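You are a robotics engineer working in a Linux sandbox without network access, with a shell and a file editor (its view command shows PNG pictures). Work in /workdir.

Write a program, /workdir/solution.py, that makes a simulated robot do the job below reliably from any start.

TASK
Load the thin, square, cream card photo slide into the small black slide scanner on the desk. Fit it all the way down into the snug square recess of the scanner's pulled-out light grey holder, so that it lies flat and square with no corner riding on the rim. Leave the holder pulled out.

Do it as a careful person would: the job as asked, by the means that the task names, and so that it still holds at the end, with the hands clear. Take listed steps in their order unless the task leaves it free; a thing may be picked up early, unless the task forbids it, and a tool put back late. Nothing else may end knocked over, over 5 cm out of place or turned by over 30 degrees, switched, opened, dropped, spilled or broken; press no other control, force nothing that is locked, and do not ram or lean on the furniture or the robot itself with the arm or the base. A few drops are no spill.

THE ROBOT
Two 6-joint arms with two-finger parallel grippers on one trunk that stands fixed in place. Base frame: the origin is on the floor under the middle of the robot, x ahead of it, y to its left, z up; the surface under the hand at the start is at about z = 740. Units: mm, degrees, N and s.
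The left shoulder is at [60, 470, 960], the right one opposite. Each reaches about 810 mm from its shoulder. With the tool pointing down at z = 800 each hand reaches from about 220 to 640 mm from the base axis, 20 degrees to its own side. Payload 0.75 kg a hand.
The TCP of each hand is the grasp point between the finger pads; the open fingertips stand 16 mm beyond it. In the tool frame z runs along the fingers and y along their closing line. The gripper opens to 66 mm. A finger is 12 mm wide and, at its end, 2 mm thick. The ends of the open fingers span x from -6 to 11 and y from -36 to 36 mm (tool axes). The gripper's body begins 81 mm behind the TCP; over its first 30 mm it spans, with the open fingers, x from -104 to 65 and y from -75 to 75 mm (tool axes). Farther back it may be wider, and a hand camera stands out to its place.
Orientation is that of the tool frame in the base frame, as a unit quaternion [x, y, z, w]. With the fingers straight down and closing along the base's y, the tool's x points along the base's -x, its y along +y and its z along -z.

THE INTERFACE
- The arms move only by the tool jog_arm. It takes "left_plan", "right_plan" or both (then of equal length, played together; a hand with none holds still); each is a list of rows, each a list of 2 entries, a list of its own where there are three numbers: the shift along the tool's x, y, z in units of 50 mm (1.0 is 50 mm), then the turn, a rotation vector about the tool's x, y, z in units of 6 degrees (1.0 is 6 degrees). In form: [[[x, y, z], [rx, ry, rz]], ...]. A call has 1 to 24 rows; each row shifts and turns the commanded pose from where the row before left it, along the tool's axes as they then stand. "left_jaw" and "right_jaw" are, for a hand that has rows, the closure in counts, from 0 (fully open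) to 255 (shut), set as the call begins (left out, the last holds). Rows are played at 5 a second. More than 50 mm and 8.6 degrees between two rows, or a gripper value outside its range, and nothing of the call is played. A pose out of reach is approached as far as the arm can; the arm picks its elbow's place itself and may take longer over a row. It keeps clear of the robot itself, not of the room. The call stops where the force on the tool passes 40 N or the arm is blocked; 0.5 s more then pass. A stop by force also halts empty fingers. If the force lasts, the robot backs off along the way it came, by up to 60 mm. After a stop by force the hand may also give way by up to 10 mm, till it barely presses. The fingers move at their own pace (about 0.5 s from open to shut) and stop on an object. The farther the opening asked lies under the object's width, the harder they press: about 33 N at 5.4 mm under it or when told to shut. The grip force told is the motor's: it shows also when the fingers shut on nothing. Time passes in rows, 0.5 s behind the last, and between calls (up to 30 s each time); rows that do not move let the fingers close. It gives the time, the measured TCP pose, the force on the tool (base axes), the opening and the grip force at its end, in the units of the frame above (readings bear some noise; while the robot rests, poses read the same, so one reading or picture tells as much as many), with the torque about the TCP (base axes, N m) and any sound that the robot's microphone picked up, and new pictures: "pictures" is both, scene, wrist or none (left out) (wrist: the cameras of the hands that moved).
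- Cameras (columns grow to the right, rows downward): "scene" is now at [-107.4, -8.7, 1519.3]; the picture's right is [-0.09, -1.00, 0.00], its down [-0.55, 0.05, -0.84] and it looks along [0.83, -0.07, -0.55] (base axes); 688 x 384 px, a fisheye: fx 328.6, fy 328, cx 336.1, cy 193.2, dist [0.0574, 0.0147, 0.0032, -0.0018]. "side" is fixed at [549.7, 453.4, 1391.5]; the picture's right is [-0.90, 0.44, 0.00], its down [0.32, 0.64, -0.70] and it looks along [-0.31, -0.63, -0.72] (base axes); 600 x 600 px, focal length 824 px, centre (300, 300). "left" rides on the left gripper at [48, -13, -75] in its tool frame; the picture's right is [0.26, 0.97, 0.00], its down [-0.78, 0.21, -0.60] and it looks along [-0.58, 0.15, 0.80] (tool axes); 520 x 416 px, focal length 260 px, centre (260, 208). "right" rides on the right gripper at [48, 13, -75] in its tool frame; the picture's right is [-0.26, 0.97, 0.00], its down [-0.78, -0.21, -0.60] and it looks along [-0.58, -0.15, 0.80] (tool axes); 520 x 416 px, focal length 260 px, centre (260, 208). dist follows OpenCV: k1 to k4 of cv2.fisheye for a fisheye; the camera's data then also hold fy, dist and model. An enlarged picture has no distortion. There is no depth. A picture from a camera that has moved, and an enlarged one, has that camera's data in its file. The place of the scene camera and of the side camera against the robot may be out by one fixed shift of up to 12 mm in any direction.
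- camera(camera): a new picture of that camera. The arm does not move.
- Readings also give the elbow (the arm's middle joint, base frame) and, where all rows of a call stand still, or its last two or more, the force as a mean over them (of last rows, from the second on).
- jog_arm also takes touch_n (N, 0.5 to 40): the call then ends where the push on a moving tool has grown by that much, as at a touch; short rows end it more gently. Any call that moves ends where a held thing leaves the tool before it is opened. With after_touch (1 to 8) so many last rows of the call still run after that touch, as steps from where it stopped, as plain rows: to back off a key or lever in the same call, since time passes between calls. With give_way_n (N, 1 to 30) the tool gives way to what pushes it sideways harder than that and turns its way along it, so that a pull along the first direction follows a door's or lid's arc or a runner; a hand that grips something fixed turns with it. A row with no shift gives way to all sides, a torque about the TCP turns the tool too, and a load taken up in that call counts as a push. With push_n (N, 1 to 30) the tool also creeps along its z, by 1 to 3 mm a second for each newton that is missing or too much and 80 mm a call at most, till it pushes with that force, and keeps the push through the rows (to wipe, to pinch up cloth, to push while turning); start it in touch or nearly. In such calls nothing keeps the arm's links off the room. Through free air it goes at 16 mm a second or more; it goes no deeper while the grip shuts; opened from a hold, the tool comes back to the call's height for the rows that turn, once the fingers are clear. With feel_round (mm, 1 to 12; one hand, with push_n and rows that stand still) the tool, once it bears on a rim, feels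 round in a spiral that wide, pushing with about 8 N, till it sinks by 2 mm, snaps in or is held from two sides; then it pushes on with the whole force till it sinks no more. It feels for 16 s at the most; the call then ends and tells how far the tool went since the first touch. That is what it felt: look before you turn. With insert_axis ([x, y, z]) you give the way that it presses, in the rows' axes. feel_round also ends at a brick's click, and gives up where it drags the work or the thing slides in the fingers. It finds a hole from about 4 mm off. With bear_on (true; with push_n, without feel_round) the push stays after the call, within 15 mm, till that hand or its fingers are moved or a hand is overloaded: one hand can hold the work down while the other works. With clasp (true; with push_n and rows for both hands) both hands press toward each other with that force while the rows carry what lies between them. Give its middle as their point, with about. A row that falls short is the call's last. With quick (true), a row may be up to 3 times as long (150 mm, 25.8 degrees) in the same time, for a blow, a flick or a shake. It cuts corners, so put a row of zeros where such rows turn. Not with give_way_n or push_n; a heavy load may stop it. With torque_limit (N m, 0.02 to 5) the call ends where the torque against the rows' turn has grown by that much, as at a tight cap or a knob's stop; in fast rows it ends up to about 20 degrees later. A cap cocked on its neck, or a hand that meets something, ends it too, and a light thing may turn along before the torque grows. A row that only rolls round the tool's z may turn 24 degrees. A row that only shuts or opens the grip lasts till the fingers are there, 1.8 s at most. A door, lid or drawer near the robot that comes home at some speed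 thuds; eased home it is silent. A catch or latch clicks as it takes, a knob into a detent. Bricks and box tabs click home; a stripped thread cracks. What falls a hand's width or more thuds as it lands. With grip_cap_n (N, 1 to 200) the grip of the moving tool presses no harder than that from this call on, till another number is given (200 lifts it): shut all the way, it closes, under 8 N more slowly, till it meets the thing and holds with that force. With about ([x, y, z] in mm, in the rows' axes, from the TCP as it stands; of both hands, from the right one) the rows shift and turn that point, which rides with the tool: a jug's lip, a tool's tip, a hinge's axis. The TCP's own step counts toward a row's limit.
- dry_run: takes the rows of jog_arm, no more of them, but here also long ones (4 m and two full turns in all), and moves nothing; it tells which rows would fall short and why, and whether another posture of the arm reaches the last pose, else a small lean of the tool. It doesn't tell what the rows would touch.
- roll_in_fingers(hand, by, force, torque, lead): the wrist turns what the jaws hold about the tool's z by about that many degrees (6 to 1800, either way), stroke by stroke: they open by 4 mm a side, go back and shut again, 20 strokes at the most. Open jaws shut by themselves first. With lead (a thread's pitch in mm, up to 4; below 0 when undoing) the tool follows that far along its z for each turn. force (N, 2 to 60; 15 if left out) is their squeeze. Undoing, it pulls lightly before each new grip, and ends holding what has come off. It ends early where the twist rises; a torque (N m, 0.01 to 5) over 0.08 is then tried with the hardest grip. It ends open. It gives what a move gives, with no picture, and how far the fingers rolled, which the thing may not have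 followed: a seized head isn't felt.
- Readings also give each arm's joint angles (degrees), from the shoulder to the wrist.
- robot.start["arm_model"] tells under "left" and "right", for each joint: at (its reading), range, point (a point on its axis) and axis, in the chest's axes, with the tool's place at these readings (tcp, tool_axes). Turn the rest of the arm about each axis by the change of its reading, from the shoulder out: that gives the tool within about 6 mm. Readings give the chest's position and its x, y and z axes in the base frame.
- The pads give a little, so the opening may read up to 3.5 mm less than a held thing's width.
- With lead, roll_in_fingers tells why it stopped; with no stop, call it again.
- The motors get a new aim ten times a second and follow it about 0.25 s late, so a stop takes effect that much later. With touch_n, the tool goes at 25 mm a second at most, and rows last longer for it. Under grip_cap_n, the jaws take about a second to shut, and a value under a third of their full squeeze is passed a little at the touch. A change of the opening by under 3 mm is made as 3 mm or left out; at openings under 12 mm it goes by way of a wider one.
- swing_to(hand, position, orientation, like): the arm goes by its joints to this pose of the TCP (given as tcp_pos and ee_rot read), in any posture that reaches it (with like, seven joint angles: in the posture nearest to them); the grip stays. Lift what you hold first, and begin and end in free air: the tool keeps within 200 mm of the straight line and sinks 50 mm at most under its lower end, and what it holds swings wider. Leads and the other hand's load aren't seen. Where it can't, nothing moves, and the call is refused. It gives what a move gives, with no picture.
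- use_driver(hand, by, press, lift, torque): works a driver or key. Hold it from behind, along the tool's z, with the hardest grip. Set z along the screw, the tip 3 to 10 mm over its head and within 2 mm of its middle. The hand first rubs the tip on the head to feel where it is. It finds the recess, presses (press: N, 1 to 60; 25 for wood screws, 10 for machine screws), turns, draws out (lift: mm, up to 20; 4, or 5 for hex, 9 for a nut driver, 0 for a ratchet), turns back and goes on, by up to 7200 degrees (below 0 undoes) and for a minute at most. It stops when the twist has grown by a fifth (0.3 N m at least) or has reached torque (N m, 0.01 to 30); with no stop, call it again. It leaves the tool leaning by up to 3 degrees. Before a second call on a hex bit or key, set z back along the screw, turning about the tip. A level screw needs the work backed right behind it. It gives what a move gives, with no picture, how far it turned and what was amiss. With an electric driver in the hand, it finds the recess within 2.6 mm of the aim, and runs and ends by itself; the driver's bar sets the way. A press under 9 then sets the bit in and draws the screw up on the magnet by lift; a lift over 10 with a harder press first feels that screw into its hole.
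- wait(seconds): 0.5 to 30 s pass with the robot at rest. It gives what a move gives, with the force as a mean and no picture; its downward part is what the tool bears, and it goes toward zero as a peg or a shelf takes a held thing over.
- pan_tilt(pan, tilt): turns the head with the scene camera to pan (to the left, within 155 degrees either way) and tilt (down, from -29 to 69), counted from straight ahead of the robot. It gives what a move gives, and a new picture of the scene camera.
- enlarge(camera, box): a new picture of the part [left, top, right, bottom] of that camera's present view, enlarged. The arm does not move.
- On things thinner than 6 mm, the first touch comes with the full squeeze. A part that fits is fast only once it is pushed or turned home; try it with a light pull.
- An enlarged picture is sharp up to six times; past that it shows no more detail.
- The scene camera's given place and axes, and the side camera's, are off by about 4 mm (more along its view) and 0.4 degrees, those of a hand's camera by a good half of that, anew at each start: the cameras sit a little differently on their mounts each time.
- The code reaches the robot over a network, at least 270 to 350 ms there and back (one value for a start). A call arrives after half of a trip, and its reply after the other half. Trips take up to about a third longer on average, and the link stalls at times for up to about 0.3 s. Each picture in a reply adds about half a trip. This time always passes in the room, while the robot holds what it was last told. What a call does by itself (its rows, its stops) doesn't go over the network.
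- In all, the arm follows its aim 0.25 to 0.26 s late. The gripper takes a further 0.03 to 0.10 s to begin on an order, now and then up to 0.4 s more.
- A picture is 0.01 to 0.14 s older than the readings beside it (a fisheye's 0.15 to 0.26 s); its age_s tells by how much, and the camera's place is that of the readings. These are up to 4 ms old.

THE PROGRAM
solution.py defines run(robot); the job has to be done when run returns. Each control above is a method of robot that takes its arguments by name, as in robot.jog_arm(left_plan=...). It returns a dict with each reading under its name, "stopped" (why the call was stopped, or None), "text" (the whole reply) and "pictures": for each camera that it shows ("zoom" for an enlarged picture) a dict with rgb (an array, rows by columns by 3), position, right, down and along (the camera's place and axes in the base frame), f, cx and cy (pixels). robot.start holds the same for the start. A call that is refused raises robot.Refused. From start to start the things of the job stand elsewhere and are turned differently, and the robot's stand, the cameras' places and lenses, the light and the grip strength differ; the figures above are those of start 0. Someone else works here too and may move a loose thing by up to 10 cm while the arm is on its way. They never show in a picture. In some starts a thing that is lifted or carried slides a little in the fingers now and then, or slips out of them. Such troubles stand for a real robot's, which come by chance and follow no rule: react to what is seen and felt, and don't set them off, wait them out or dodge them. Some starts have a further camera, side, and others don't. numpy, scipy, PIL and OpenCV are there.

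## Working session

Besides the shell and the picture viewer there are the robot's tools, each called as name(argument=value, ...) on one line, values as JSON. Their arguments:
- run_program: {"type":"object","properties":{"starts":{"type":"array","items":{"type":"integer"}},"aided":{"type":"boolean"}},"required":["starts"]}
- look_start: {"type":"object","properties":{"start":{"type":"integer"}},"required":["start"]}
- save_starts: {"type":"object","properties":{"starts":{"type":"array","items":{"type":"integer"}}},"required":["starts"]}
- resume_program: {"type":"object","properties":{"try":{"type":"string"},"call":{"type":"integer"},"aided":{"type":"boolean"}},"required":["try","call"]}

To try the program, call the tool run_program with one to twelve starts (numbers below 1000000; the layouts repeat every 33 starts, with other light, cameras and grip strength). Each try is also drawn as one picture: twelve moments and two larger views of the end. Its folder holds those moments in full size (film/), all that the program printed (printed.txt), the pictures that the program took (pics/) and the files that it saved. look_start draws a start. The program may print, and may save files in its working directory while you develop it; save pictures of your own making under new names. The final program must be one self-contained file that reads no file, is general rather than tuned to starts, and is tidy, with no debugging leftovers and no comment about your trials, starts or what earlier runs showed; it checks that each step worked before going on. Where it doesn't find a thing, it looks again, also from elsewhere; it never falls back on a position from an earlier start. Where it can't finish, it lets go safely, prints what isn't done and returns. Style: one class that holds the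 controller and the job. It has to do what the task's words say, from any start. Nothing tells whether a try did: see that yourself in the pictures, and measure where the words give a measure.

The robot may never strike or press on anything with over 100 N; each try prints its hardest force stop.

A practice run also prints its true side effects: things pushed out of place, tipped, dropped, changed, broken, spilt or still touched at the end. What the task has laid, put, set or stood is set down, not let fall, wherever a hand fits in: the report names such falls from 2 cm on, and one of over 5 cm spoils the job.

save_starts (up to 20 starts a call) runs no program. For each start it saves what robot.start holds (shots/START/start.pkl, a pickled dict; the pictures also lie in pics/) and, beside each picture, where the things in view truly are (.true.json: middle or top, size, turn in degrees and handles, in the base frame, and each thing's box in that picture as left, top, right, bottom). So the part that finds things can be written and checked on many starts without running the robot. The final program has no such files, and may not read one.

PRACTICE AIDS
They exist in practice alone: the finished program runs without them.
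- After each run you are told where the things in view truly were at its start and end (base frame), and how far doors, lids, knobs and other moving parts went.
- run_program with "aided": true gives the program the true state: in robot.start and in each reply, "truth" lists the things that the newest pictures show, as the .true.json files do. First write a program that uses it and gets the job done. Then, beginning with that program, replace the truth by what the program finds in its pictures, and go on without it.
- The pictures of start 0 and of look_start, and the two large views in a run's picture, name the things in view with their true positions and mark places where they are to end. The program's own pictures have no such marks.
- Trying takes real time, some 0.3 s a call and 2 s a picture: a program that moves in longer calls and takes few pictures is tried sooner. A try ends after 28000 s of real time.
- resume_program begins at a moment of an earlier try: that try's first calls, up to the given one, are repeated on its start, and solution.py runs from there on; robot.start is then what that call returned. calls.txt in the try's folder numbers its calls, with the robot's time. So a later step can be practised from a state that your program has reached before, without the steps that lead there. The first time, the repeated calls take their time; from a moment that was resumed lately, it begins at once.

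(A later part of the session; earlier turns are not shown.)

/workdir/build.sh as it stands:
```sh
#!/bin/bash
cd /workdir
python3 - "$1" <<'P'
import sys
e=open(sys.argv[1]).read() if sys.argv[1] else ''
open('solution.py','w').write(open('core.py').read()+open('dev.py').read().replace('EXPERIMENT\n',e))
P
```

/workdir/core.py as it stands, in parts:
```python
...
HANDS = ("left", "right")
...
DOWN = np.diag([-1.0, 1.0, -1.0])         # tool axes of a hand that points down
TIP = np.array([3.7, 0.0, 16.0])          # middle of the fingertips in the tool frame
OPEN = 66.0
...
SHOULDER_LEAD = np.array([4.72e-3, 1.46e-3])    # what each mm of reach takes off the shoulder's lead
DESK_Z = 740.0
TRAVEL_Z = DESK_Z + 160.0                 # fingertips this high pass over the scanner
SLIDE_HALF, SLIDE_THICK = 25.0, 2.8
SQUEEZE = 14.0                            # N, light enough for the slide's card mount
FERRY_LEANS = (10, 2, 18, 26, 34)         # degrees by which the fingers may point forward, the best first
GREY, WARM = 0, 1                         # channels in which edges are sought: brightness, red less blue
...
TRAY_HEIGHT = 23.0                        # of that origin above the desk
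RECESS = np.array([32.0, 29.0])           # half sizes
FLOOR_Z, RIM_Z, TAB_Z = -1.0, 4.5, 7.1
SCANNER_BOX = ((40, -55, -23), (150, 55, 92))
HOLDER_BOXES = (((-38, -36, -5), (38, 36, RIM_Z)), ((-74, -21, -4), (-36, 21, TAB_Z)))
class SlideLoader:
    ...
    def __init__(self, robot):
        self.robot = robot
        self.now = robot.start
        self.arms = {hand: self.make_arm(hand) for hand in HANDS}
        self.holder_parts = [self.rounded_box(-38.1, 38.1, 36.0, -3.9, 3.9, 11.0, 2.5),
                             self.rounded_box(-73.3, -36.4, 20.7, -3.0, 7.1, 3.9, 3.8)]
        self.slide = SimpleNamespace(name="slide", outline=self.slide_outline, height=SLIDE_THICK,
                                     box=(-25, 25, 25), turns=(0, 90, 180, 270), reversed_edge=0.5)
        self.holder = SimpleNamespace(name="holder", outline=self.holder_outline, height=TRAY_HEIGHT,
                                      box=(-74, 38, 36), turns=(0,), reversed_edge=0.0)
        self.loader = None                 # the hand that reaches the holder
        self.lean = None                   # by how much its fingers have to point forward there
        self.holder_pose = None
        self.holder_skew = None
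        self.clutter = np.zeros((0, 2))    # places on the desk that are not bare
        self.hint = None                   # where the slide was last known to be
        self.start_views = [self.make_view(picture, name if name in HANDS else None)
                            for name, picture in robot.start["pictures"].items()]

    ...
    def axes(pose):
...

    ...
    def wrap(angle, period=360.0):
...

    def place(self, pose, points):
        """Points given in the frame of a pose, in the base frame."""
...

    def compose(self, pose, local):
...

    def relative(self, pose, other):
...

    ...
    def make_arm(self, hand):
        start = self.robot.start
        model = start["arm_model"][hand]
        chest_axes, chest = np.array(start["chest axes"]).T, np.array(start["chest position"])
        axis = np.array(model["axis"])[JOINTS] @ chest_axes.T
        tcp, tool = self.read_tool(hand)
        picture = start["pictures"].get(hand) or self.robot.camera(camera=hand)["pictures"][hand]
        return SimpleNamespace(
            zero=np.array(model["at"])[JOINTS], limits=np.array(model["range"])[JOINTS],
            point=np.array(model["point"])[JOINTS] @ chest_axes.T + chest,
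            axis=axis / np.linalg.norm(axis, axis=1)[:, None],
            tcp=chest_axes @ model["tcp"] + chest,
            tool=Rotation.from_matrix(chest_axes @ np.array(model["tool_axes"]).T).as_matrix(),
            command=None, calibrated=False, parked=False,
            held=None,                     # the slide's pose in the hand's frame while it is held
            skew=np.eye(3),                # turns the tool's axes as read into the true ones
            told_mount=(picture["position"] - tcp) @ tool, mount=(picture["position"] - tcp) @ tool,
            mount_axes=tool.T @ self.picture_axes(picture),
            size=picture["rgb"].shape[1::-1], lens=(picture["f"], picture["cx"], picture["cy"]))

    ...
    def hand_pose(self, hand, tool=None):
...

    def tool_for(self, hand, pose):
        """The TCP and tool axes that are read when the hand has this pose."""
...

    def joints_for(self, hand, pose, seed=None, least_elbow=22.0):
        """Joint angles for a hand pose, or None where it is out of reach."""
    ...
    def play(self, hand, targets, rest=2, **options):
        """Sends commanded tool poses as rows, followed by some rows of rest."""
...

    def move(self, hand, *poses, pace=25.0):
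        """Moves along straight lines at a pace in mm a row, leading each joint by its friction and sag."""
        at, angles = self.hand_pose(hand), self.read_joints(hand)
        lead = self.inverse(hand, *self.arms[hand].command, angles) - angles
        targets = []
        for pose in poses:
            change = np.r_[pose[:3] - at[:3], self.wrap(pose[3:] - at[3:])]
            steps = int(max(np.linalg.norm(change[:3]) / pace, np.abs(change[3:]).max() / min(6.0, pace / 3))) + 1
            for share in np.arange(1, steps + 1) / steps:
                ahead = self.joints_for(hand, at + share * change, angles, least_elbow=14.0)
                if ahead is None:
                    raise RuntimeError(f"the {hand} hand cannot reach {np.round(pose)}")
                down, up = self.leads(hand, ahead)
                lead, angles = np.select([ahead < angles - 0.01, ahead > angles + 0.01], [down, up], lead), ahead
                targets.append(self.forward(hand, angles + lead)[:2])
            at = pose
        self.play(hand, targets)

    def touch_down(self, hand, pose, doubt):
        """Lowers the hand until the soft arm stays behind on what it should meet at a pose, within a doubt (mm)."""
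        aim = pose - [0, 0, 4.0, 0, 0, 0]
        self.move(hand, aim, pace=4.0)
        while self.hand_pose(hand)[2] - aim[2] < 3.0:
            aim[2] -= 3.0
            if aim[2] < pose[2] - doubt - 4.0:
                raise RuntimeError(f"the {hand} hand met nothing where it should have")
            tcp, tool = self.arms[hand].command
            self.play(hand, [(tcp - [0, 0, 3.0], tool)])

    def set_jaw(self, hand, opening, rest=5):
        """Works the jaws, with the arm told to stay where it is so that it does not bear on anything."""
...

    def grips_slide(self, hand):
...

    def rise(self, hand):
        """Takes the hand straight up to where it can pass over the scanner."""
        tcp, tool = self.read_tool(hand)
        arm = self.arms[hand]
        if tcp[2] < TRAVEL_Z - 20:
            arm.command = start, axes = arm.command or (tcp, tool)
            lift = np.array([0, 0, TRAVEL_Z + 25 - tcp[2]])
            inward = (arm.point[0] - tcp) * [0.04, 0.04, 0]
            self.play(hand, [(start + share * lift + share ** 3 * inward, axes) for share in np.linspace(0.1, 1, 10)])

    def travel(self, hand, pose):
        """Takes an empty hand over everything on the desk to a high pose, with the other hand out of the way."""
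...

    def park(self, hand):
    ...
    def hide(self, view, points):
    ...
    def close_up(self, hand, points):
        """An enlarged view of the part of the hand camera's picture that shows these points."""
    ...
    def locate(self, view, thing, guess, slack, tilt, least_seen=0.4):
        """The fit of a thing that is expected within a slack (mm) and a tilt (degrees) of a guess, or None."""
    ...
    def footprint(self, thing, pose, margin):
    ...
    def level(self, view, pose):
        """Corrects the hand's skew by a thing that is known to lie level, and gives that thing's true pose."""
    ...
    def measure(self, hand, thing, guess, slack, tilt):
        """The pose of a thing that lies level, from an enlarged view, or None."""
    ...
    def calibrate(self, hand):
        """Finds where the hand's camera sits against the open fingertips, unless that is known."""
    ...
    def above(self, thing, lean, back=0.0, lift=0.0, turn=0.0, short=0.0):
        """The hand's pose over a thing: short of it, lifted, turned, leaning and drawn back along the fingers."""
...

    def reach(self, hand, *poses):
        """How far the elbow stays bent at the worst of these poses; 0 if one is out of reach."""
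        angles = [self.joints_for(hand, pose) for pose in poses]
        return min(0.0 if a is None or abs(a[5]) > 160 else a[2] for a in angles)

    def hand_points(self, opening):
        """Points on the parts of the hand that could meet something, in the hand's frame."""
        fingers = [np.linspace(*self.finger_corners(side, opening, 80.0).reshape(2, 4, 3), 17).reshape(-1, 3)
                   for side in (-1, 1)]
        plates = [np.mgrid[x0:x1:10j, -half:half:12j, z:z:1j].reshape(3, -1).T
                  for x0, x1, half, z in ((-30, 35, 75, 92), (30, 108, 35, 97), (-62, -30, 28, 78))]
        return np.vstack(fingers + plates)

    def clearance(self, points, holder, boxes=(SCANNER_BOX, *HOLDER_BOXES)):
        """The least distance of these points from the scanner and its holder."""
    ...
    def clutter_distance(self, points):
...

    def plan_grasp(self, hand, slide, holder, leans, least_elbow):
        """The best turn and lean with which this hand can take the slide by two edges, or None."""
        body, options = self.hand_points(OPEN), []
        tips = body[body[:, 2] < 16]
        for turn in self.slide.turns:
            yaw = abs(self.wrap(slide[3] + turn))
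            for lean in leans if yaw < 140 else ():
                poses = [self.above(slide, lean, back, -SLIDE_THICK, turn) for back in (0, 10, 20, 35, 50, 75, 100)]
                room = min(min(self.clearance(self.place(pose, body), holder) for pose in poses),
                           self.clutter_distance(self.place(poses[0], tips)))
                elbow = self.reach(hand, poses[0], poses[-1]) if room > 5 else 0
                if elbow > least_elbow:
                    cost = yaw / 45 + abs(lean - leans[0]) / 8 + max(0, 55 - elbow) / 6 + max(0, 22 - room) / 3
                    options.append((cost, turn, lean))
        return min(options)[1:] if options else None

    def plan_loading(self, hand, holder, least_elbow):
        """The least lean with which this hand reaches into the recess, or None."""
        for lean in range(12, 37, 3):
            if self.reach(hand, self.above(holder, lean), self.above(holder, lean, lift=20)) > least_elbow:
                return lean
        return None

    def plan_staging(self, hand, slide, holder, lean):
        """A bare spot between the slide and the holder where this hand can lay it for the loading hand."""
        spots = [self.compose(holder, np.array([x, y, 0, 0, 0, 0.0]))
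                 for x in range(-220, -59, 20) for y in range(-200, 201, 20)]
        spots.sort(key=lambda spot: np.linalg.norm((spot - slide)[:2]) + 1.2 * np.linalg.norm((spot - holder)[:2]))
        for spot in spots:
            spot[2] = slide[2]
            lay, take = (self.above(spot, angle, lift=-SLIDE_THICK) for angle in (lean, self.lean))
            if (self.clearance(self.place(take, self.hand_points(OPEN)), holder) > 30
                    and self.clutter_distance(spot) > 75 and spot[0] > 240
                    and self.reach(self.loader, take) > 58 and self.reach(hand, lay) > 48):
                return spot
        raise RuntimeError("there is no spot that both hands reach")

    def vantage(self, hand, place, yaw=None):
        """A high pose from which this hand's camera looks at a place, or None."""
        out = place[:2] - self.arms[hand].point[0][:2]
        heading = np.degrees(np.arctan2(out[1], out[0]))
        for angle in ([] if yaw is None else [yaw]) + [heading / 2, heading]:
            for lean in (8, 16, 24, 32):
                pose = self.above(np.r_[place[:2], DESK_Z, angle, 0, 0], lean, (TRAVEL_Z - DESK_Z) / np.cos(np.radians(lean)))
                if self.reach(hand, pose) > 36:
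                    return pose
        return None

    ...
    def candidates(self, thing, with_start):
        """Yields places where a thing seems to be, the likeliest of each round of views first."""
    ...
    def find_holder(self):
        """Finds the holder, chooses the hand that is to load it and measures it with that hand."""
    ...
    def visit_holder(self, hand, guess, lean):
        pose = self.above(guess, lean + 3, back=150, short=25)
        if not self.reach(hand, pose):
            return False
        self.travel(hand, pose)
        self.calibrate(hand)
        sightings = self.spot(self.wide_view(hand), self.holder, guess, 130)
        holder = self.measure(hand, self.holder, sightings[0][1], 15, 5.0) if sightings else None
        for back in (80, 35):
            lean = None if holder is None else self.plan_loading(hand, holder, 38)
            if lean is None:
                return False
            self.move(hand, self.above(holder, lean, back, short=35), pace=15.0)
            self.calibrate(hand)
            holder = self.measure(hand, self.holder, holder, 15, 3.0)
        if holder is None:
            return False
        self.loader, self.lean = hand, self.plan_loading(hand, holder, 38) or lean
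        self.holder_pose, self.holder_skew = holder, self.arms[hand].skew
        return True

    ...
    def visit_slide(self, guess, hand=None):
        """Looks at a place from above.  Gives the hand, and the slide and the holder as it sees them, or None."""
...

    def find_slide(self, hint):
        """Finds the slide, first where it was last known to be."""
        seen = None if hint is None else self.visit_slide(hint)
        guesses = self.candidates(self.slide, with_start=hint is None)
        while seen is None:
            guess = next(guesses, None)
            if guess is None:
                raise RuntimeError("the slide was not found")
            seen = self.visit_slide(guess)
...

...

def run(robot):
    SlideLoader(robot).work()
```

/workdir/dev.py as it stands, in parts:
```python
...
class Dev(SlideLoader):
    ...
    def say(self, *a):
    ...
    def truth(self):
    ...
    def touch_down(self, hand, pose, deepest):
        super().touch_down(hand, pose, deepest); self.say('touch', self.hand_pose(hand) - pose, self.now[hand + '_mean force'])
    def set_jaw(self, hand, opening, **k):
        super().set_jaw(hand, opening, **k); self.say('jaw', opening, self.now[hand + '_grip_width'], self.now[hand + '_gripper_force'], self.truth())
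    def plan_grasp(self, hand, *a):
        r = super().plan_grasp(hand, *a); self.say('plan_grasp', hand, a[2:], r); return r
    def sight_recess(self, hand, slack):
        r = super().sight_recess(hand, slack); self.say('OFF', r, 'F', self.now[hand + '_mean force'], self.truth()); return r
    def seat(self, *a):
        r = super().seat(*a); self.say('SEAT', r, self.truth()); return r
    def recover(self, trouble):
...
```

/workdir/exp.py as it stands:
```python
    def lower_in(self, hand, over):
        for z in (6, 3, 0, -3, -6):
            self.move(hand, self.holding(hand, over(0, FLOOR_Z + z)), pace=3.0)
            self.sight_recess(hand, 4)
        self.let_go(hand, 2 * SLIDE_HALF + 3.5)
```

View /workdir/pics/a.png

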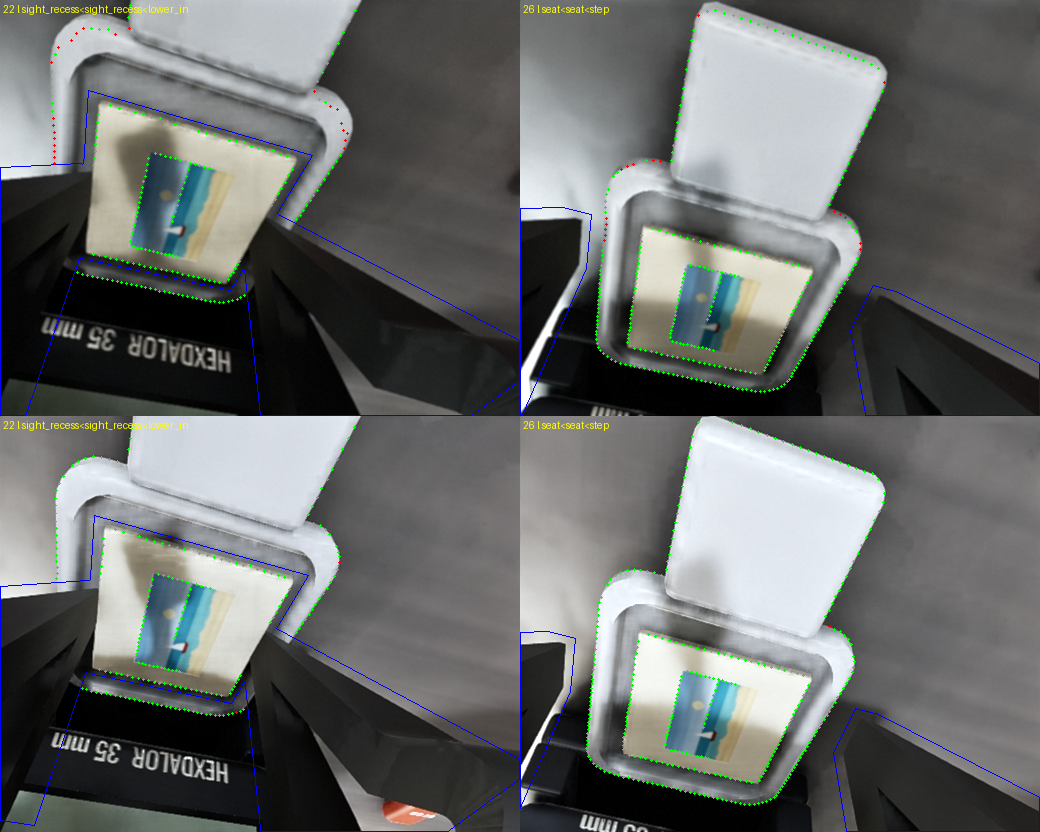

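```bash
cd /workdir && python3 - <<'P'
s=open('core.py').read()
def rep(a,b):
    global s
    assert s.count(a)>=1,a
    s=s.replace(a,b)
def between(a,b,new):
    global s
    i=s.index(a); j=s.index(b,i); s=s[:i]+new+s[j:]
rep("FERRY_LEANS = (10, 2, 18, 26, 34)  ","LEANS = (10, 2, 18, -6, 26, -14, 34, -22)")
s=s.replace("FERRY_LEANS","LEANS")
rep("DESK_Z = 740.0\n",'''PLATE_FRONT, PLATE_TOP = 184.0, 830.0     # the plate that bears the arms, with a margin
BULGES = np.array([[x, side * y, z] for side in (-1, 1) for x, y, z in (   # the hand's corners that meet it first
    (-44, 28, 84), (-44, 28, 104), (-15, 71, 90), (-15, 71, 116), (15, 71, 90), (70, 50, 100), (70, 50, 130))])
DESK_Z = 740.0
''')
rep("FLOOR_Z, RIM_Z, TAB_Z = -1.0, 4.5, 7.1","FLOOR_Z, RIM_Z, TAB_Z = 0.4, 4.5, 7.1")
rep('''        self.play(hand, targets)

    def touch_down''','''        self.play(hand, targets)
        if np.linalg.norm(self.hand_pose(hand)[:3] - at[:3]) > leeway:
            raise RuntimeError(f"the {hand} hand did not get to {np.round(at)}")

    def touch_down''')
rep("def move(self, hand, *poses, pace=25.0):","def move(self, hand, *poses, pace=25.0, leeway=12.0):")
rep("self.move(hand, aim, pace=4.0)","self.move(hand, aim, pace=4.0, leeway=doubt + 10.0)")
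between("    def reach(self, hand, *poses):","    def hand_points",'''    def meets_plate(self, hand, pose):
        tcp, tool = self.tool_for(hand, pose)
        x, _, z = np.vstack([self.place(pose, BULGES), tcp + (BULGES @ DOWN + TIP) @ tool.T]).T
        return np.min(x + 2.5 * np.maximum(z - PLATE_TOP, 0)) < PLATE_FRONT

    def reach(self, hand, *poses):
        """How far the elbow stays bent at the worst of these poses; 0 if one is out of reach."""
        angles = [None if self.meets_plate(hand, pose) else self.joints_for(hand, pose) for pose in poses]
        return min(0.0 if a is None or abs(a[5]) > 160 else a[2] for a in angles)

''')
between("    def plan_grasp(","    def plan_loading",'''    def plan_grasp(self, hand, slide, holder, leans, least_elbow, opening=OPEN):
        """The best turn and lean with which this hand gets its fingertips to the slide, or None."""
        body, options = self.hand_points(opening), []
        tips = body[body[:, 2] < 16]
        boxes = [SCANNER_BOX] if slide[2] > DESK_Z + TRAY_HEIGHT else [SCANNER_BOX, *HOLDER_BOXES]
        for turn in self.slide.turns:
            yaw = abs(self.wrap(slide[3] + turn))
            for lean in leans if yaw < 140 else ():
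                poses = [self.above(slide, lean, back, -SLIDE_THICK, turn) for back in (0, 10, 20, 35, 50, 75, 100)]
                room = min(min(self.clearance(self.place(pose, body), holder, boxes) for pose in poses),
                           self.clutter_distance(self.place(poses[0], tips)))
                elbow = self.reach(hand, poses[0], poses[2], poses[-1]) if room > 5 else 0
                if elbow > least_elbow:
                    cramped = not self.reach(hand, poses[0] - [8, 0, 0, 0, 0, 0])
                    cost = yaw / 45 + abs(lean - leans[0]) / 8 + max(0, 55 - elbow) / 6 + max(0, 22 - room) / 3
                    options.append((cost + 2 * cramped, turn, lean))
        return min(options)[1:] if options else None

''')
between("    def plan_staging(","    def vantage",'''    def plan_staging(self, hand, slide, holder, lean):
        """A bare spot between the slide and the holder where this hand can lay it for the loading hand."""
        yaw = np.clip(holder[3], -15, 15)
        spots = [np.array([x, y, DESK_Z + SLIDE_THICK, yaw, 0, 0]) for x in range(240, 521, 15) for y in range(-300, 301, 15)]
        spots.sort(key=lambda spot: np.linalg.norm((spot - slide)[:2]) + 1.2 * np.linalg.norm((spot - holder)[:2]))
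        body = self.hand_points(OPEN)
        for spot in spots:
            lay, take = (self.above(spot, angle, lift=-SLIDE_THICK) for angle in (lean, self.lean))
            if (self.relative(holder, spot)[0] < -50 and self.clutter_distance(spot) > 75
                    and min(self.clearance(self.place(pose, body), holder) for pose in (lay, take)) > 35
                    and self.reach(self.loader, take, take - [25, 0, 0, 0, 0, 0]) > 56
                    and self.reach(hand, lay, lay - [10, 0, 0, 0, 0, 0]) > 46):
                return spot
        raise RuntimeError("there is no spot that both hands reach")

''')
between("    def find_slide(self, hint):","def run(robot):",'''    def find_slide(self):
        """Finds the slide, first where it was last known to be."""
        seen = None if self.hint is None else self.visit_slide(self.hint)
        guesses = self.candidates(self.slide, with_start=self.hint is None)
        while seen is None:
            guess = next(guesses, None)
            if guess is None:
                raise RuntimeError("the slide was not found")
            seen = self.visit_slide(guess)
        return seen

    # ------------------------------------------------------------------ handling

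    def close_in(self, hand, slide, turn, lean):
        """Nears the slide on the desk in stages, measuring it at each.  Gives its pose, turned as the hand is."""
        slide = slide + [0, 0, 0, turn, 0, 0]
        high = self.above(slide, lean, 100)
        high[2] = self.hand_pose(hand)[2]
        way = [high] if self.reach(hand, high) > 25 else []
        for back in (95, 45, 16):
            self.move(hand, *way, self.above(slide, lean, back, -SLIDE_THICK), pace=min(25.0, back / 2))
            self.calibrate(hand)
            way, seen = [], self.measure(hand, self.slide, slide, 20 if back > 50 else 12, 3.0 if back > 50 else 1.5)
            if seen is None:
                raise RuntimeError("the slide is no longer where it was")
            self.hint = slide = seen + [0, 0, 0, 90 * round((slide[3] - seen[3]) / 90), 0, 0]
        if not self.arms[hand].calibrated:
            raise RuntimeError(f"the {hand} fingertips could not be made out")
        return slide

    def pick(self, hand, slide, holder, lean):
        """Sets the fingertips down beside the slide, pinches its edges and lifts it clear."""
        self.touch_down(hand, self.above(slide, lean, lift=-1.0), 6.0)
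        self.pinch(hand, slide)
        pose = self.hand_pose(hand) + [0, 0, 8, 0, 0, 0]
        way = [pose]
        if self.clearance(self.footprint(self.slide, slide, 0) + [0, 0, 22], holder, HOLDER_BOXES) < 25:
            side = np.sign(self.relative(holder, slide)[1])
            way.append(pose + np.r_[self.axes(holder) @ [-10, 25 * side, 0], 0, 0, 0])
        self.move(hand, *way, pace=5.0)
        self.check_grip(hand)

    def pinch(self, hand, slide):
        self.arms[hand].held = self.relative(self.hand_pose(hand), slide) * [1, 0, 1, 1, 1, 1]
        self.set_jaw(hand, 0, rest=7)
        if not self.grips_slide(hand):
            raise RuntimeError("the fingers did not close on the slide's edges")

    def check_grip(self, hand, view=None):
        """Makes sure that the slide is in the fingers and measures how it sits there."""
        arm = self.arms[hand]
        if not self.grips_slide(hand):
            raise RuntimeError("the slide has slipped out of the fingers")
        view = view or self.close_up(hand, self.footprint(self.slide, self.compose(self.hand_pose(hand), arm.held), 10))
        result = self.locate(view, self.slide, self.compose(view.pose, arm.held), 12, 6.0)
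        if result is None:
            raise RuntimeError("the slide cannot be made out in the fingers")
        arm.held = self.relative(view.pose, result.pose)
        self.hide(view, self.footprint(self.slide, result.pose, 2.5))

    def holding(self, hand, target):
        """The hand's pose that puts the held slide square on a target pose."""
        held = self.arms[hand].held
        square = self.compose(held, np.array([0, 0, 0, -90.0 * round(held[3] / 90), 0, 0]))
        return self.compose(target, self.relative(square, np.zeros(6)))

    def carry(self, hand, target, holder):
        """Carries the slide low over the desk to a pose, round the scanner if that is in the way."""
        start, end = self.hand_pose(hand), self.holding(hand, target)
        start[2] = max(start[2], end[2])
        body = np.vstack([self.hand_points(2 * SLIDE_HALF), self.footprint(self.slide, self.arms[hand].held, 0)])
        for detour in (0, 40, -40, 80, -80, 120):
            middle = (start + end) / 2 - np.r_[self.axes(holder)[:, 0] * detour, 0, 0, 0]
            middle[2] = start[2]
            path = np.vstack([np.linspace(start, middle, 8), np.linspace(middle, end, 8)])[1:]
            room = [self.clearance(self.place(pose, body), holder, [SCANNER_BOX]) for pose in path]
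            if min(room) > min(15, room[0] - 1, room[-1] - 1) and self.reach(hand, *path[3::3]):
                return self.move(hand, start, middle, end, pace=16.0)
        raise RuntimeError("there is no clear way for the slide")

    def set_down(self, hand, spot, holder):
        """Lays the held slide on a spot of the desk."""
        self.carry(hand, spot + [0, 0, 20, 0, 0, 0], holder)
        self.check_grip(hand)
        self.touch_down(hand, self.holding(hand, spot + [0, 0, 2, 0, 0, 0]), 20.0)
        self.let_go(hand, OPEN)

    def let_go(self, hand, opening):
        arm = self.arms[hand]
        self.hint = self.compose(self.hand_pose(hand), arm.held)
        self.set_jaw(hand, opening)
        arm.held = None
        self.move(hand, self.hand_pose(hand) + [0, 0, 22, 0, 0, 0], pace=5.0)
        if opening < OPEN:
            self.set_jaw(hand, OPEN)

    def drag(self, hand, slide, lean, shift):
        """Rests the fingertips on the slide's mount and slides it by a shift (a change of pose)."""
        self.set_jaw(hand, DRAG_OPENING)
        self.touch_down(hand, self.above(slide, lean, lift=1.5), 6.0)
        self.move(hand, self.hand_pose(hand) + shift - [0, 0, 4, 0, 0, 0], pace=4.0, leeway=20.0)
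        self.hint = slide + shift
        self.move(hand, self.hand_pose(hand) + [0, 0, 22, 0, 0, 0], pace=5.0)
        self.set_jaw(hand, OPEN)

    def over_recess(self, height, short=0.0):
        """The pose of a slide whose lower face is at a height over the middle of the holder, or short of that."""
        return self.compose(self.holder_pose, np.array([-short, 0, height + SLIDE_THICK, 0, 0, 0]))

    def sight_recess(self, hand, slack):
        """Measures the slide in the fingers and the holder below it in one view.  Gives the one in the other's frame."""
        slide = self.compose(self.hand_pose(hand), self.arms[hand].held)
        view = self.close_up(hand, np.vstack([self.footprint(self.slide, slide, 6),
                                              self.footprint(self.holder, self.holder_pose, 6)]))
        self.check_grip(hand, view)
        result = self.locate(view, self.holder, self.holder_pose, slack, 0.7, least_seen=0.12)
        if result is None:
            self.holder_in_doubt = True
            raise RuntimeError("the holder is not where it was")
        self.holder_pose = self.level(view, result.pose)
        return self.relative(self.holder_pose, self.compose(view.pose, self.arms[hand].held))

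    def load(self, holder):
        """Lines the held slide up over the recess by sight, lowers it in and lets go."""
        hand = self.loader
        self.arms[hand].skew = self.holder_skew
        self.carry(hand, self.over_recess(TAB_Z + 7, short=45), holder)
        self.sight_recess(hand, 20)
        self.move(hand, self.holding(hand, self.over_recess(TAB_Z + 4)), pace=8.0)
        self.sight_recess(hand, 6)
        for attempt in range(8):
            self.move(hand, self.holding(hand, self.over_recess(FLOOR_Z + 1.0)), pace=3.0)
            off = self.sight_recess(hand, 4)
            limit = np.array([2.2, 2.0, RIM_Z + SLIDE_THICK - 1.2, 2.0]) + 0.15 * attempt
            if np.all(np.abs([*off[:3], self.wrap(off[3], 90)]) < limit):
                return self.let_go(hand, 2 * SLIDE_HALF + 3.5)
            self.move(hand, self.holding(hand, self.over_recess(RIM_Z + 3)), pace=4.0)
        raise RuntimeError("the slide could not be lined up with the recess")

    def inspect(self):
        """The slide's pose in the holder's frame if the loading hand sees it on the holder, else None."""
        hand = self.loader
        self.arms[hand].skew = self.holder_skew
        pose = self.above(self.holder_pose, self.lean, 40, short=30)
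        if np.linalg.norm(self.hand_pose(hand)[:3] - pose[:3]) > 60:
            self.travel(hand, self.above(self.holder_pose, self.lean + 3, back=150, short=25))
        self.move(hand, pose, pace=15.0)
        view = self.close_up(hand, self.footprint(self.holder, self.holder_pose, 25))
        slide = None
        for height, short, slack, tilt in ((FLOOR_Z, 0, 12, 3.0), (RIM_Z, 10, 35, 8.0), (TAB_Z, 50, 35, 8.0)):
            slide = slide or self.locate(view, self.slide, self.over_recess(height, short), slack, tilt)
        if slide is None:
            return None
        self.hide(view, self.footprint(self.slide, slide.pose, 1.5))
        holder = self.locate(view, self.holder, self.holder_pose, 12, 0.7, least_seen=0.25)
        if holder is None:
            self.holder_in_doubt = True
            raise RuntimeError("the holder is not where it was")
        self.holder_pose = self.level(view, holder.pose)
        seat = self.relative(holder.pose, slide.pose)
        return self.compose(seat, np.array([0, 0, 0, -90.0 * round(seat[3] / 90), 0, 0]))

    def is_seated(self, seat):
        corners = np.abs(self.footprint(self.slide, seat, 0)[:, :2])
        return (np.all(corners < RECESS + [0.0, 1.0]) and seat[2] < FLOOR_Z + SLIDE_THICK + 1.8
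                and np.all(np.abs(seat[3:]) < [4.0, 3.5, 2.5]))

    def reseat(self, seat):
        raise RuntimeError(f"not seated {seat}")

    # ------------------------------------------------------------------ the job

    def step(self):
        """Takes the job one step on from what is seen now; tells whether it is done."""
        if self.holder_in_doubt:
            self.find_holder()
        if self.hint is not None and self.clearance(self.hint[:3], self.holder_pose, HOLDER_BOXES) < 28:
            seat = self.inspect()
            if seat is not None:
                return self.is_seated(seat) or self.reseat(seat)
        hand, slide, holder = self.find_slide()
        self.hint = slide
        plan = self.plan_grasp(hand, slide, holder, [self.lean], 38) if hand == self.loader else None
        if plan:
            self.pick(hand, self.close_in(hand, slide, *plan), holder, self.lean)
            self.load(holder)
            return False
        plan = self.plan_grasp(hand, slide, holder, LEANS, 28)
        if plan is None:
            raise RuntimeError("no grasp")
        spot = self.plan_staging(hand, slide, holder, plan[1])
        slide = self.close_in(hand, slide, *plan)
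        self.pick(hand, slide, holder, plan[1])
        self.set_down(hand, np.r_[spot[:2], slide[2], spot[3:]], holder)
        return False

    def recover(self, trouble):
        """Gets both hands empty, open and clear of the desk after a step went wrong."""
        print("Starting over:", trouble)
        for hand in HANDS:
            arm = self.arms[hand]
            if arm.held is not None:
                self.hint = self.compose(self.hand_pose(hand), arm.held)
                if self.grips_slide(hand):
                    raise trouble
                arm.held = None
            if not arm.parked:
                self.rise(hand)
                self.set_jaw(hand, OPEN)

    def work(self):
        for _ in range(8):
            try:
                if self.step():
                    break
            except (RuntimeError, self.robot.Refused) as trouble:
                self.recover(trouble)
        for hand in HANDS:
            self.park(hand)


''')
rep("        self.holder_skew = None\n","        self.holder_skew = None\n        self.holder_in_doubt = True\n")
rep("        self.holder_pose, self.holder_skew = holder, self.arms[hand].skew\n","        self.holder_pose, self.holder_skew, self.holder_in_doubt = holder, self.arms[hand].skew, False\n")
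rep("SQUEEZE =","DRAG_OPENING = 36.0                       # puts the fingertips on the mount, either side of the film\nSQUEEZE =")
rep("            arm.command = start, axes = arm.command or (tcp, tool)\n","            start, axes = arm.command\n")
rep("command=None, calibrated","command=(tcp, tool), calibrated")
open('core.py','w').write(s)
d=open('dev.py').read()
d=d.replace("self.now[hand + '_mean force']","self.now.get(hand + '_mean force')")
d=d.replace("    def seat(self, *a):\n        r = super().seat(*a)","    def inspect(self, *a):\n        r = super().inspect(*a)")
d=d.replace("def plan_grasp(self, hand, *a):\n        r = super().plan_grasp(hand, *a); self.say('plan_grasp', hand, a[2:], r)","def plan_grasp(self, hand, *a):\n        r = super().plan_grasp(hand, *a); self.say('plan_grasp', hand, len(a[2]), a[3:], r)")
open('dev.py','w').write(d)
open('exp.py','w').write('''    def is_seated(self, seat):
        if not super().is_seated(seat): return False
        for shift in ([-5, 0, 0, 0, 0, 0], [0, 3, 0, 4, 0, 0], [6, 0, 0, 0, 0, 0]):
            slide = self.compose(self.holder_pose, seat)
            self.move('left', self.above(slide, self.lean, 15), pace=12.0)
            self.drag('left', slide * [1, 1, 1, 1, 0, 0], self.lean, np.array(shift, float))
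            seat = self.inspect(); self.say('DRAGGED', shift, [t['now'] for t in self.now['truth'] if t['name'] == 'slide scanner holder'])
        return True
    def set_down(self, hand, spot, holder):
        super().set_down(hand, spot, holder)
        slide = self.hint * [1, 1, 1, 1, 0, 0]
        self.drag(hand, slide, 10, np.array([-30., -20, 0, 10, 0, 0]))
        self.close_up(hand, self.footprint(self.slide, slide, 50)); self.say('DRAGGED', self.truth())
''')
P
./build.sh exp.py; time python3 -c "import solution"
```

```text
real	0m0.533s
user	0m0.546s
sys	0m0.126s
```

run_program(starts=[13,2], aided=true)

```text
start 13: the program ran to its end; ended at 188 s after 104 calls; force stops 0; side effects: none; picture: runs/018_start13/film.png
truly, at the start (base frame, mm): beach slide middle [473.0, -81.0, 741.0], turned -167.0 degrees; slide scanner holder well top [480.0, 100.0, 762.0], turned -90.0 degrees; slide scanner holder middle [462.0, 100.0, 764.0], slid to 85.0 (shut 0.0, open 85.0); slide scanner power button middle [570.0, 130.0, 851.0], slid to -0.0 (shut 0.0, open 3.0); slide scanner scan button middle [570.0, 70.0, 851.0], slid to -0.0 (shut 0.0, open 3.0); slide scanner middle [575.0, 100.0, 795.0], turned -90.0 degrees; wireless memory key middle [596.0, 300.0, 747.0], turned -90.0 degrees; slide scanner cord middle [711.0, 192.0, 784.0]
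truly, at the end (base frame, mm): beach slide middle [495.0, 100.0, 765.0], turned -180.0 degrees; slide scanner holder well top [495.0, 101.0, 762.0], turned -90.0 degrees; wireless memory key middle [596.0, 300.0, 747.0], turned -90.0 degrees; slide scanner power button middle [570.0, 130.0, 851.0], slid to -0.0 (shut 0.0, open 3.0); slide scanner holder middle [477.0, 101.0, 764.0], slid to 69.0 (shut 0.0, open 85.0); slide scanner scan button middle [569.0, 70.0, 851.0], slid to -0.0 (shut 0.0, open 3.0); slide scanner middle [574.0, 100.0, 795.0], turned -90.0 degrees
truly, parts that move: slide scanner holder slides from 0 (shut) to 85 (open) mm: 85 at the start, 68.5 to 85 on the way, 69 at the end; slide scanner power button slides from 0 (shut) to 3 (open) mm: -0 at the start, -0 to -0 on the way, -0 at the end; slide scanner scan button slides from 0 (shut) to 3 (open) mm: -0 at the start, -0 to -0 on the way, -0 at the end
Starting over: the slide is no longer where it was

start 2: the program ran to its end; ended at 178 s after 92 calls; force stops 0; side effects: none; picture: runs/018_start2/film.png
truly, at the start (base frame, mm): beach slide middle [233.0, -129.0, 741.0], turned -126.0 degrees; slide scanner holder well top [380.0, 100.0, 762.0], turned -90.0 degrees; slide scanner scan button middle [470.0, 70.0, 851.0], slid to -0.0 (shut 0.0, open 3.0); slide scanner power button middle [470.0, 130.0, 851.0], slid to -0.0 (shut 0.0, open 3.0); slide scanner holder middle [362.0, 100.0, 764.0], slid to 85.0 (shut 0.0, open 85.0); slide scanner middle [475.0, 100.0, 795.0], turned -90.0 degrees; wireless memory key middle [330.0, 198.0, 747.0], turned -90.0 degrees; slide scanner cord middle [611.0, 192.0, 784.0]; slide scanner plug middle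 [670.0, 250.0, 753.0], turned -90.0 degrees
truly, at the end (base frame, mm): beach slide middle [398.0, 98.0, 765.0], turned -90.0 degrees; slide scanner holder well top [397.0, 99.0, 762.0], turned -90.0 degrees; wireless memory key middle [330.0, 198.0, 747.0], turned -90.0 degrees; slide scanner power button middle [470.0, 130.0, 851.0], slid to -0.0 (shut 0.0, open 3.0); slide scanner scan button middle [471.0, 70.0, 851.0], slid to -0.0 (shut 0.0, open 3.0); slide scanner holder middle [379.0, 99.0, 764.0], slid to 68.0 (shut 0.0, open 85.0); slide scanner middle [475.0, 100.0, 795.0], turned -90.0 degrees; slide scanner cord middle [611.0, 192.0, 784.0]; slide scanner plug middle [670.0, 250.0, 753.0], turned -90.0 degrees
truly, parts that move: slide scanner scan button slides from 0 (shut) to 3 (open) mm: -0 at the start, -0 to -0 on the way, -0 at the end; slide scanner power button slides from 0 (shut) to 3 (open) mm: -0 at the start, -0 to -0 on the way, -0 at the end; slide scanner holder slides from 0 (shut) to 85 (open) mm: 85 at the start, 68 to 85 on the way, 68 at the end
```

```bash
cd /workdir && for s in 13 2; do echo == $s; grep 'DRAGGED\|SEAT\|OFF\|jaw\|touch\|TROUBLE\|plan_grasp' runs/018_start$s/trace.txt | cut -c1-150; done; grep -A3 'jaw 36' runs/018_start2/trace.txt | grep move | cut -c1-150
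```

```text
== 13
  12.8 plan_grasp left 1 (46,) None
  12.8 plan_grasp right 8 (33,) (0, 10)
  23.4 plan_grasp right 8 (28,) (0, 10)
  31.4 TROUBLE the slide is no longer where it was ([423.0, -47.0, 741.0], -171.0, 0, [740.0, 743.0])
  37.7 jaw 66.0 65.9 0.1 ([414.0, -41.0, 741.0], -171.0, 0, [740.0, 743.0])
  37.7 plan_grasp left 1 (46,) None
  37.7 plan_grasp right 8 (33,) (0, 10)
  44.3 plan_grasp left 1 (46,) None
  44.3 plan_grasp right 8 (33,) (0, 10)
  49.9 plan_grasp right 8 (28,) (0, 10)
  62.7 touch [-0.8  0.9 -0.4 -0.3  0.2  0.1] [-13.97, -15.1, 11.16]
  65.2 jaw 0 49.1 14.1 ([414.0, -40.0, 742.0], -171.0, 0, [740.0, 743.0])
  75.1 touch [-0.5 -0.8 -2.  -0.  -0.1 -0.3] [-4.07, -6.87, 13.0]
  77.2 jaw 66.0 65.9 0.1 ([370.0, 9.0, 741.0], -176.0, 0, [740.0, 743.0])
  81.8 jaw 36.0 36.0 0.0 ([370.0, 9.0, 741.0], -176.0, 0, [740.0, 743.0])
  84.2 touch [-0.4  1.4 -0.4  0.  -0.3  0.3] [0.07, 3.03, 9.3]
  92.1 jaw 66.0 65.9 0.0 ([348.0, -6.0, 741.0], -171.0, 0, [740.0, 743.0])
  92.1 DRAGGED ([348.0, -6.0, 741.0], -171.0, 0, [740.0, 743.0])
  92.1 plan_grasp left 1 (46,) (0, 12)
 100.4 plan_grasp left 1 (38,) (0, 12)
 112.3 touch [-2.1 -1.8  0.4  0.   0.2 -0. ] [-14.72, 25.26, 12.52]
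 114.8 jaw 0 49.1 13.6 ([349.0, -7.0, 742.0], -171.0, 0, [740.0, 743.0])
 120.8 OFF [-45.5  -1.   16.6   0.1   0.3   0.2] F [13.86, -17.23, -6.87] ([437.0, 99.0, 777.0], -180.0, 1, [776.0, 779.0])
 124.0 OFF [ 0.6  1.6 11.6 -0.1  0.1  0.3] F [-16.01, 14.6, 2.36] ([480.0, 102.0, 773.0], 180.0, 1, [771.0, 775.0])
 126.7 OFF [-0.  -0.6  2.7  0.3  0.9  0.3] F [3.62, -2.72, 5.31] ([480.0, 100.0, 765.0], -180.0, 0, [764.0, 767.0])
 129.3 jaw 53.5 51.0 0.0 ([480.0, 100.0, 765.0], -180.0, 0, [763.0, 766.0])
 133.8 jaw 66.0 65.9 0.0 ([479.0, 101.0, 765.0], 180.0, 0, [763.0, 766.0])
 135.7 SEAT [-1.4 -0.5  3.6  0.2  1.  -0. ] ([479.0, 101.0, 765.0], 180.0, 0, [763.0, 766.0])
 140.5 jaw 36.0 36.0 0.1 ([479.0, 101.0, 765.0], 180.0, 0, [763.0, 766.0])
 142.6 touch [ 2.4 -0.1  1.3  0.  -0.6 -0.2] [-13.74, 14.79, 10.16]
 148.8 jaw 66.0 65.9 0.1 ([480.0, 100.0, 765.0], 180.0, 0, [763.0, 766.0])
 150.8 SEAT [-1.4 -0.7  3.5  0.2  0.8  0. ] ([480.0, 100.0, 765.0], 180.0, 0, [763.0, 766.0])
 150.8 DRAGGED [-5, 0, 0, 0, 0, 0] [84.0]
 155.8 jaw 36.0 36.0 0.0 ([480.0, 100.0, 765.0], 180.0, 0, [763.0, 766.0])
 158.0 touch [ 0.6  0.8  1.1 -0.2 -0.2  0.1] [-6.82, 7.02, 10.05]
 164.4 jaw 66.0 65.9 0.0 ([483.0, 101.0, 765.0], -180.0, 0, [763.0, 766.0])
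 166.3 SEAT [-1.6 -0.4  3.5  0.5  0.8  0.1] ([483.0, 101.0, 765.0], -180.0, 0, [763.0, 766.0])
 166.3 DRAGGED [0, 3, 0, 4, 0, 0] [81.3]
 171.1 jaw 36.0 36.4 0.0 ([483.0, 101.0, 765.0], -180.0, 0, [763.0, 766.0])
 173.2 touch [ 3.2  1.4  1.   0.3 -0.2 -0.1] [-13.58, 13.6, 8.52]
 179.3 jaw 66.0 65.9 0.0 ([495.0, 100.0, 765.0], -180.0, 0, [763.0, 766.0])
 181.4 SEAT [-0.4 -0.5  3.4  0.5  1.3 -0.4] ([495.0, 100.0, 765.0], -180.0, 0, [763.0, 766.0])
 181.4 DRAGGED [6, 0, 0, 0, 0, 0] [69.0]
== 2
  12.7 plan_grasp left 1 (46,) None
  12.7 plan_grasp right 8 (33,) (270, -22)
  22.4 plan_grasp right 8 (28,) (270, -14)
  36.0 touch [ 2.2 -0.7  0.2  0.3 -0.1  0.2] [2.85, -3.72, 19.14]
  38.5 jaw 0 49.2 12.5 ([231.0, -131.0, 742.0], -126.0, 0, [740.0, 743.0])
  48.7 touch [ 1.5  2.1 -1.9  0.2 -0.4  0.3] [-12.24, -17.24, 11.69]
  50.9 jaw 66.0 65.7 0.0 ([303.0, -31.0, 741.0], -89.0, 0, [740.0, 743.0])
  55.3 jaw 36.0 38.1 0.2 ([303.0, -31.0, 741.0], -89.0, 0, [740.0, 743.0])
  72.2 touch [ 1.3  1.9  0.6 -0.1 -0.4 -0.1] [7.13, 13.79, -3.16]
  80.0 jaw 66.0 66.0 0.0 ([283.0, -46.0, 741.0], -79.0, 0, [740.0, 743.0])
  80.0 DRAGGED ([283.0, -46.0, 741.0], -79.0, 0, [740.0, 743.0])
  80.0 plan_grasp left 1 (46,) (270, 12)
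  88.2 plan_grasp left 1 (38,) (270, 12)
 101.7 touch [ 0.6 -2.2 -1.2 -0.3 -0.1 -0.6] [-4.21, 7.55, 11.06]
 104.2 jaw 0 49.2 12.8 ([284.0, -48.0, 742.0], -80.0, 0, [740.0, 743.0])
 110.3 OFF [-48.6  -1.1  17.4  89.8   0.5  -1.1] F [8.51, -15.29, -6.94] ([333.0, 99.0, 777.0], -90.0, 2, [775.0, 780.0])
 113.8 OFF [ 1.2  0.1 12.4 89.6  0.2 -0.3] F [-10.4, 13.0, 3.3] ([381.0, 100.0, 774.0], -90.0, 1, [772.0, 776.0])
 116.5 OFF [ 1.  -0.8  4.6 90.3 -0.4  0.6] F [-5.37, 8.81, 4.92] ([380.0, 99.0, 767.0], -90.0, 1, [765.0, 769.0])
 119.3 jaw 53.5 52.5 0.2 ([381.0, 99.0, 765.0], -90.0, 0, [763.0, 766.0])
 123.8 jaw 66.0 66.0 0.0 ([381.0, 99.0, 765.0], -90.0, 0, [763.0, 766.0])
 125.7 SEAT [ 0.8 -0.3  3.3 -0.   2.3  0.6] ([381.0, 99.0, 765.0], -90.0, 0, [763.0, 766.0])
 130.7 jaw 36.0 38.1 0.1 ([381.0, 99.0, 765.0], -90.0, 0, [763.0, 766.0])
 132.8 touch [ 3.  -1.5 -0.6  0.  -0.6 -0.3] [4.29, -4.65, 10.3]
 138.9 jaw 66.0 66.0 0.1 ([381.0, 99.0, 765.0], -90.0, 0, [763.0, 766.0])
 140.8 SEAT [-1.1 -0.9  4.  -0.1  1.4  0.3] ([381.0, 99.0, 765.0], -90.0, 0, [763.0, 766.0])
 140.8 DRAGGED [-5, 0, 0, 0, 0, 0] [84.7]
 145.7 jaw 36.0 38.4 0.0 ([381.0, 99.0, 765.0], -90.0, 0, [763.0, 766.0])
 148.0 touch [ 3.1 -1.7  0.4  0.2 -0.6 -0.5] [4.3, -4.37, 10.5]
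 154.5 jaw 66.0 66.0 0.0 ([384.0, 99.0, 765.0], -90.0, 0, [763.0, 766.0])
 156.4 SEAT [ 0.7 -0.6  3.4  0.1  2.2  0.5] ([384.0, 99.0, 765.0], -90.0, 0, [763.0, 766.0])
 156.4 DRAGGED [0, 3, 0, 4, 0, 0] [81.8]
 161.3 jaw 36.0 38.1 0.0 ([384.0, 99.0, 765.0], -90.0, 0, [763.0, 766.0])
 163.6 touch [ 3.2 -1.   1.2 -0.1 -0.3 -0.3] [2.4, -1.77, 11.22]
 169.8 jaw 66.0 66.0 0.2 ([398.0, 98.0, 765.0], -90.0, 0, [763.0, 766.0])
 171.9 SEAT [ 0.4 -1.9  3.6 -0.2  2.3  0.2] ([398.0, 98.0, 765.0], -90.0, 0, [763.0, 766.0])
 171.9 DRAGGED [6, 0, 0, 0, 0, 0] [68.0]
  72.2 move r [301.5 -27.9 741.5  89.5 -10.    0. ] err [ 1.3  1.9  4.6 -0.1 -0.4 -0.1] elbow 90
  75.5 move r [272.7 -45.9 742.1  99.4 -10.4  -0.1] err [ 3.4  2.   4.   0.  -0.3 -0.2] elbow 97
 132.8 move l [384.3 106.4 762.2  -0.3 -12.   -0. ] err [ 3.  -1.5  3.4  0.  -0.6 -0.3] elbow 91
 134.5 move l [382.3 104.8 761.6  -0.3 -12.6  -0.3] err [ 2.8 -0.3  1.9 -0.  -0.6  0.1] elbow 92
 148.0 move l [385.1 105.7 763.   -0.5 -12.    0. ] err [ 3.1 -1.7  4.4  0.2 -0.6 -0.5] elbow 90
 150.1 move l [388.2 107.  763.4   3.7 -12.6  -0.5] err [ 1.4 -2.5  4.3 -0.2 -0.5 -0.5] elbow 90
 163.6 move l [387.3 106.1 762.5  -0.3 -12.   -0. ] err [ 3.2 -1.   5.2 -0.1 -0.3 -0.3] elbow 90
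 165.3 move l [396.5 105.1 763.7  -0.4 -12.3  -0.3] err [ 4.6 -0.6  3.8 -0.  -0.6 -0.5] elbow 89
```

```bash
cd /workdir && ./build.sh
```

```text
(no output)
```

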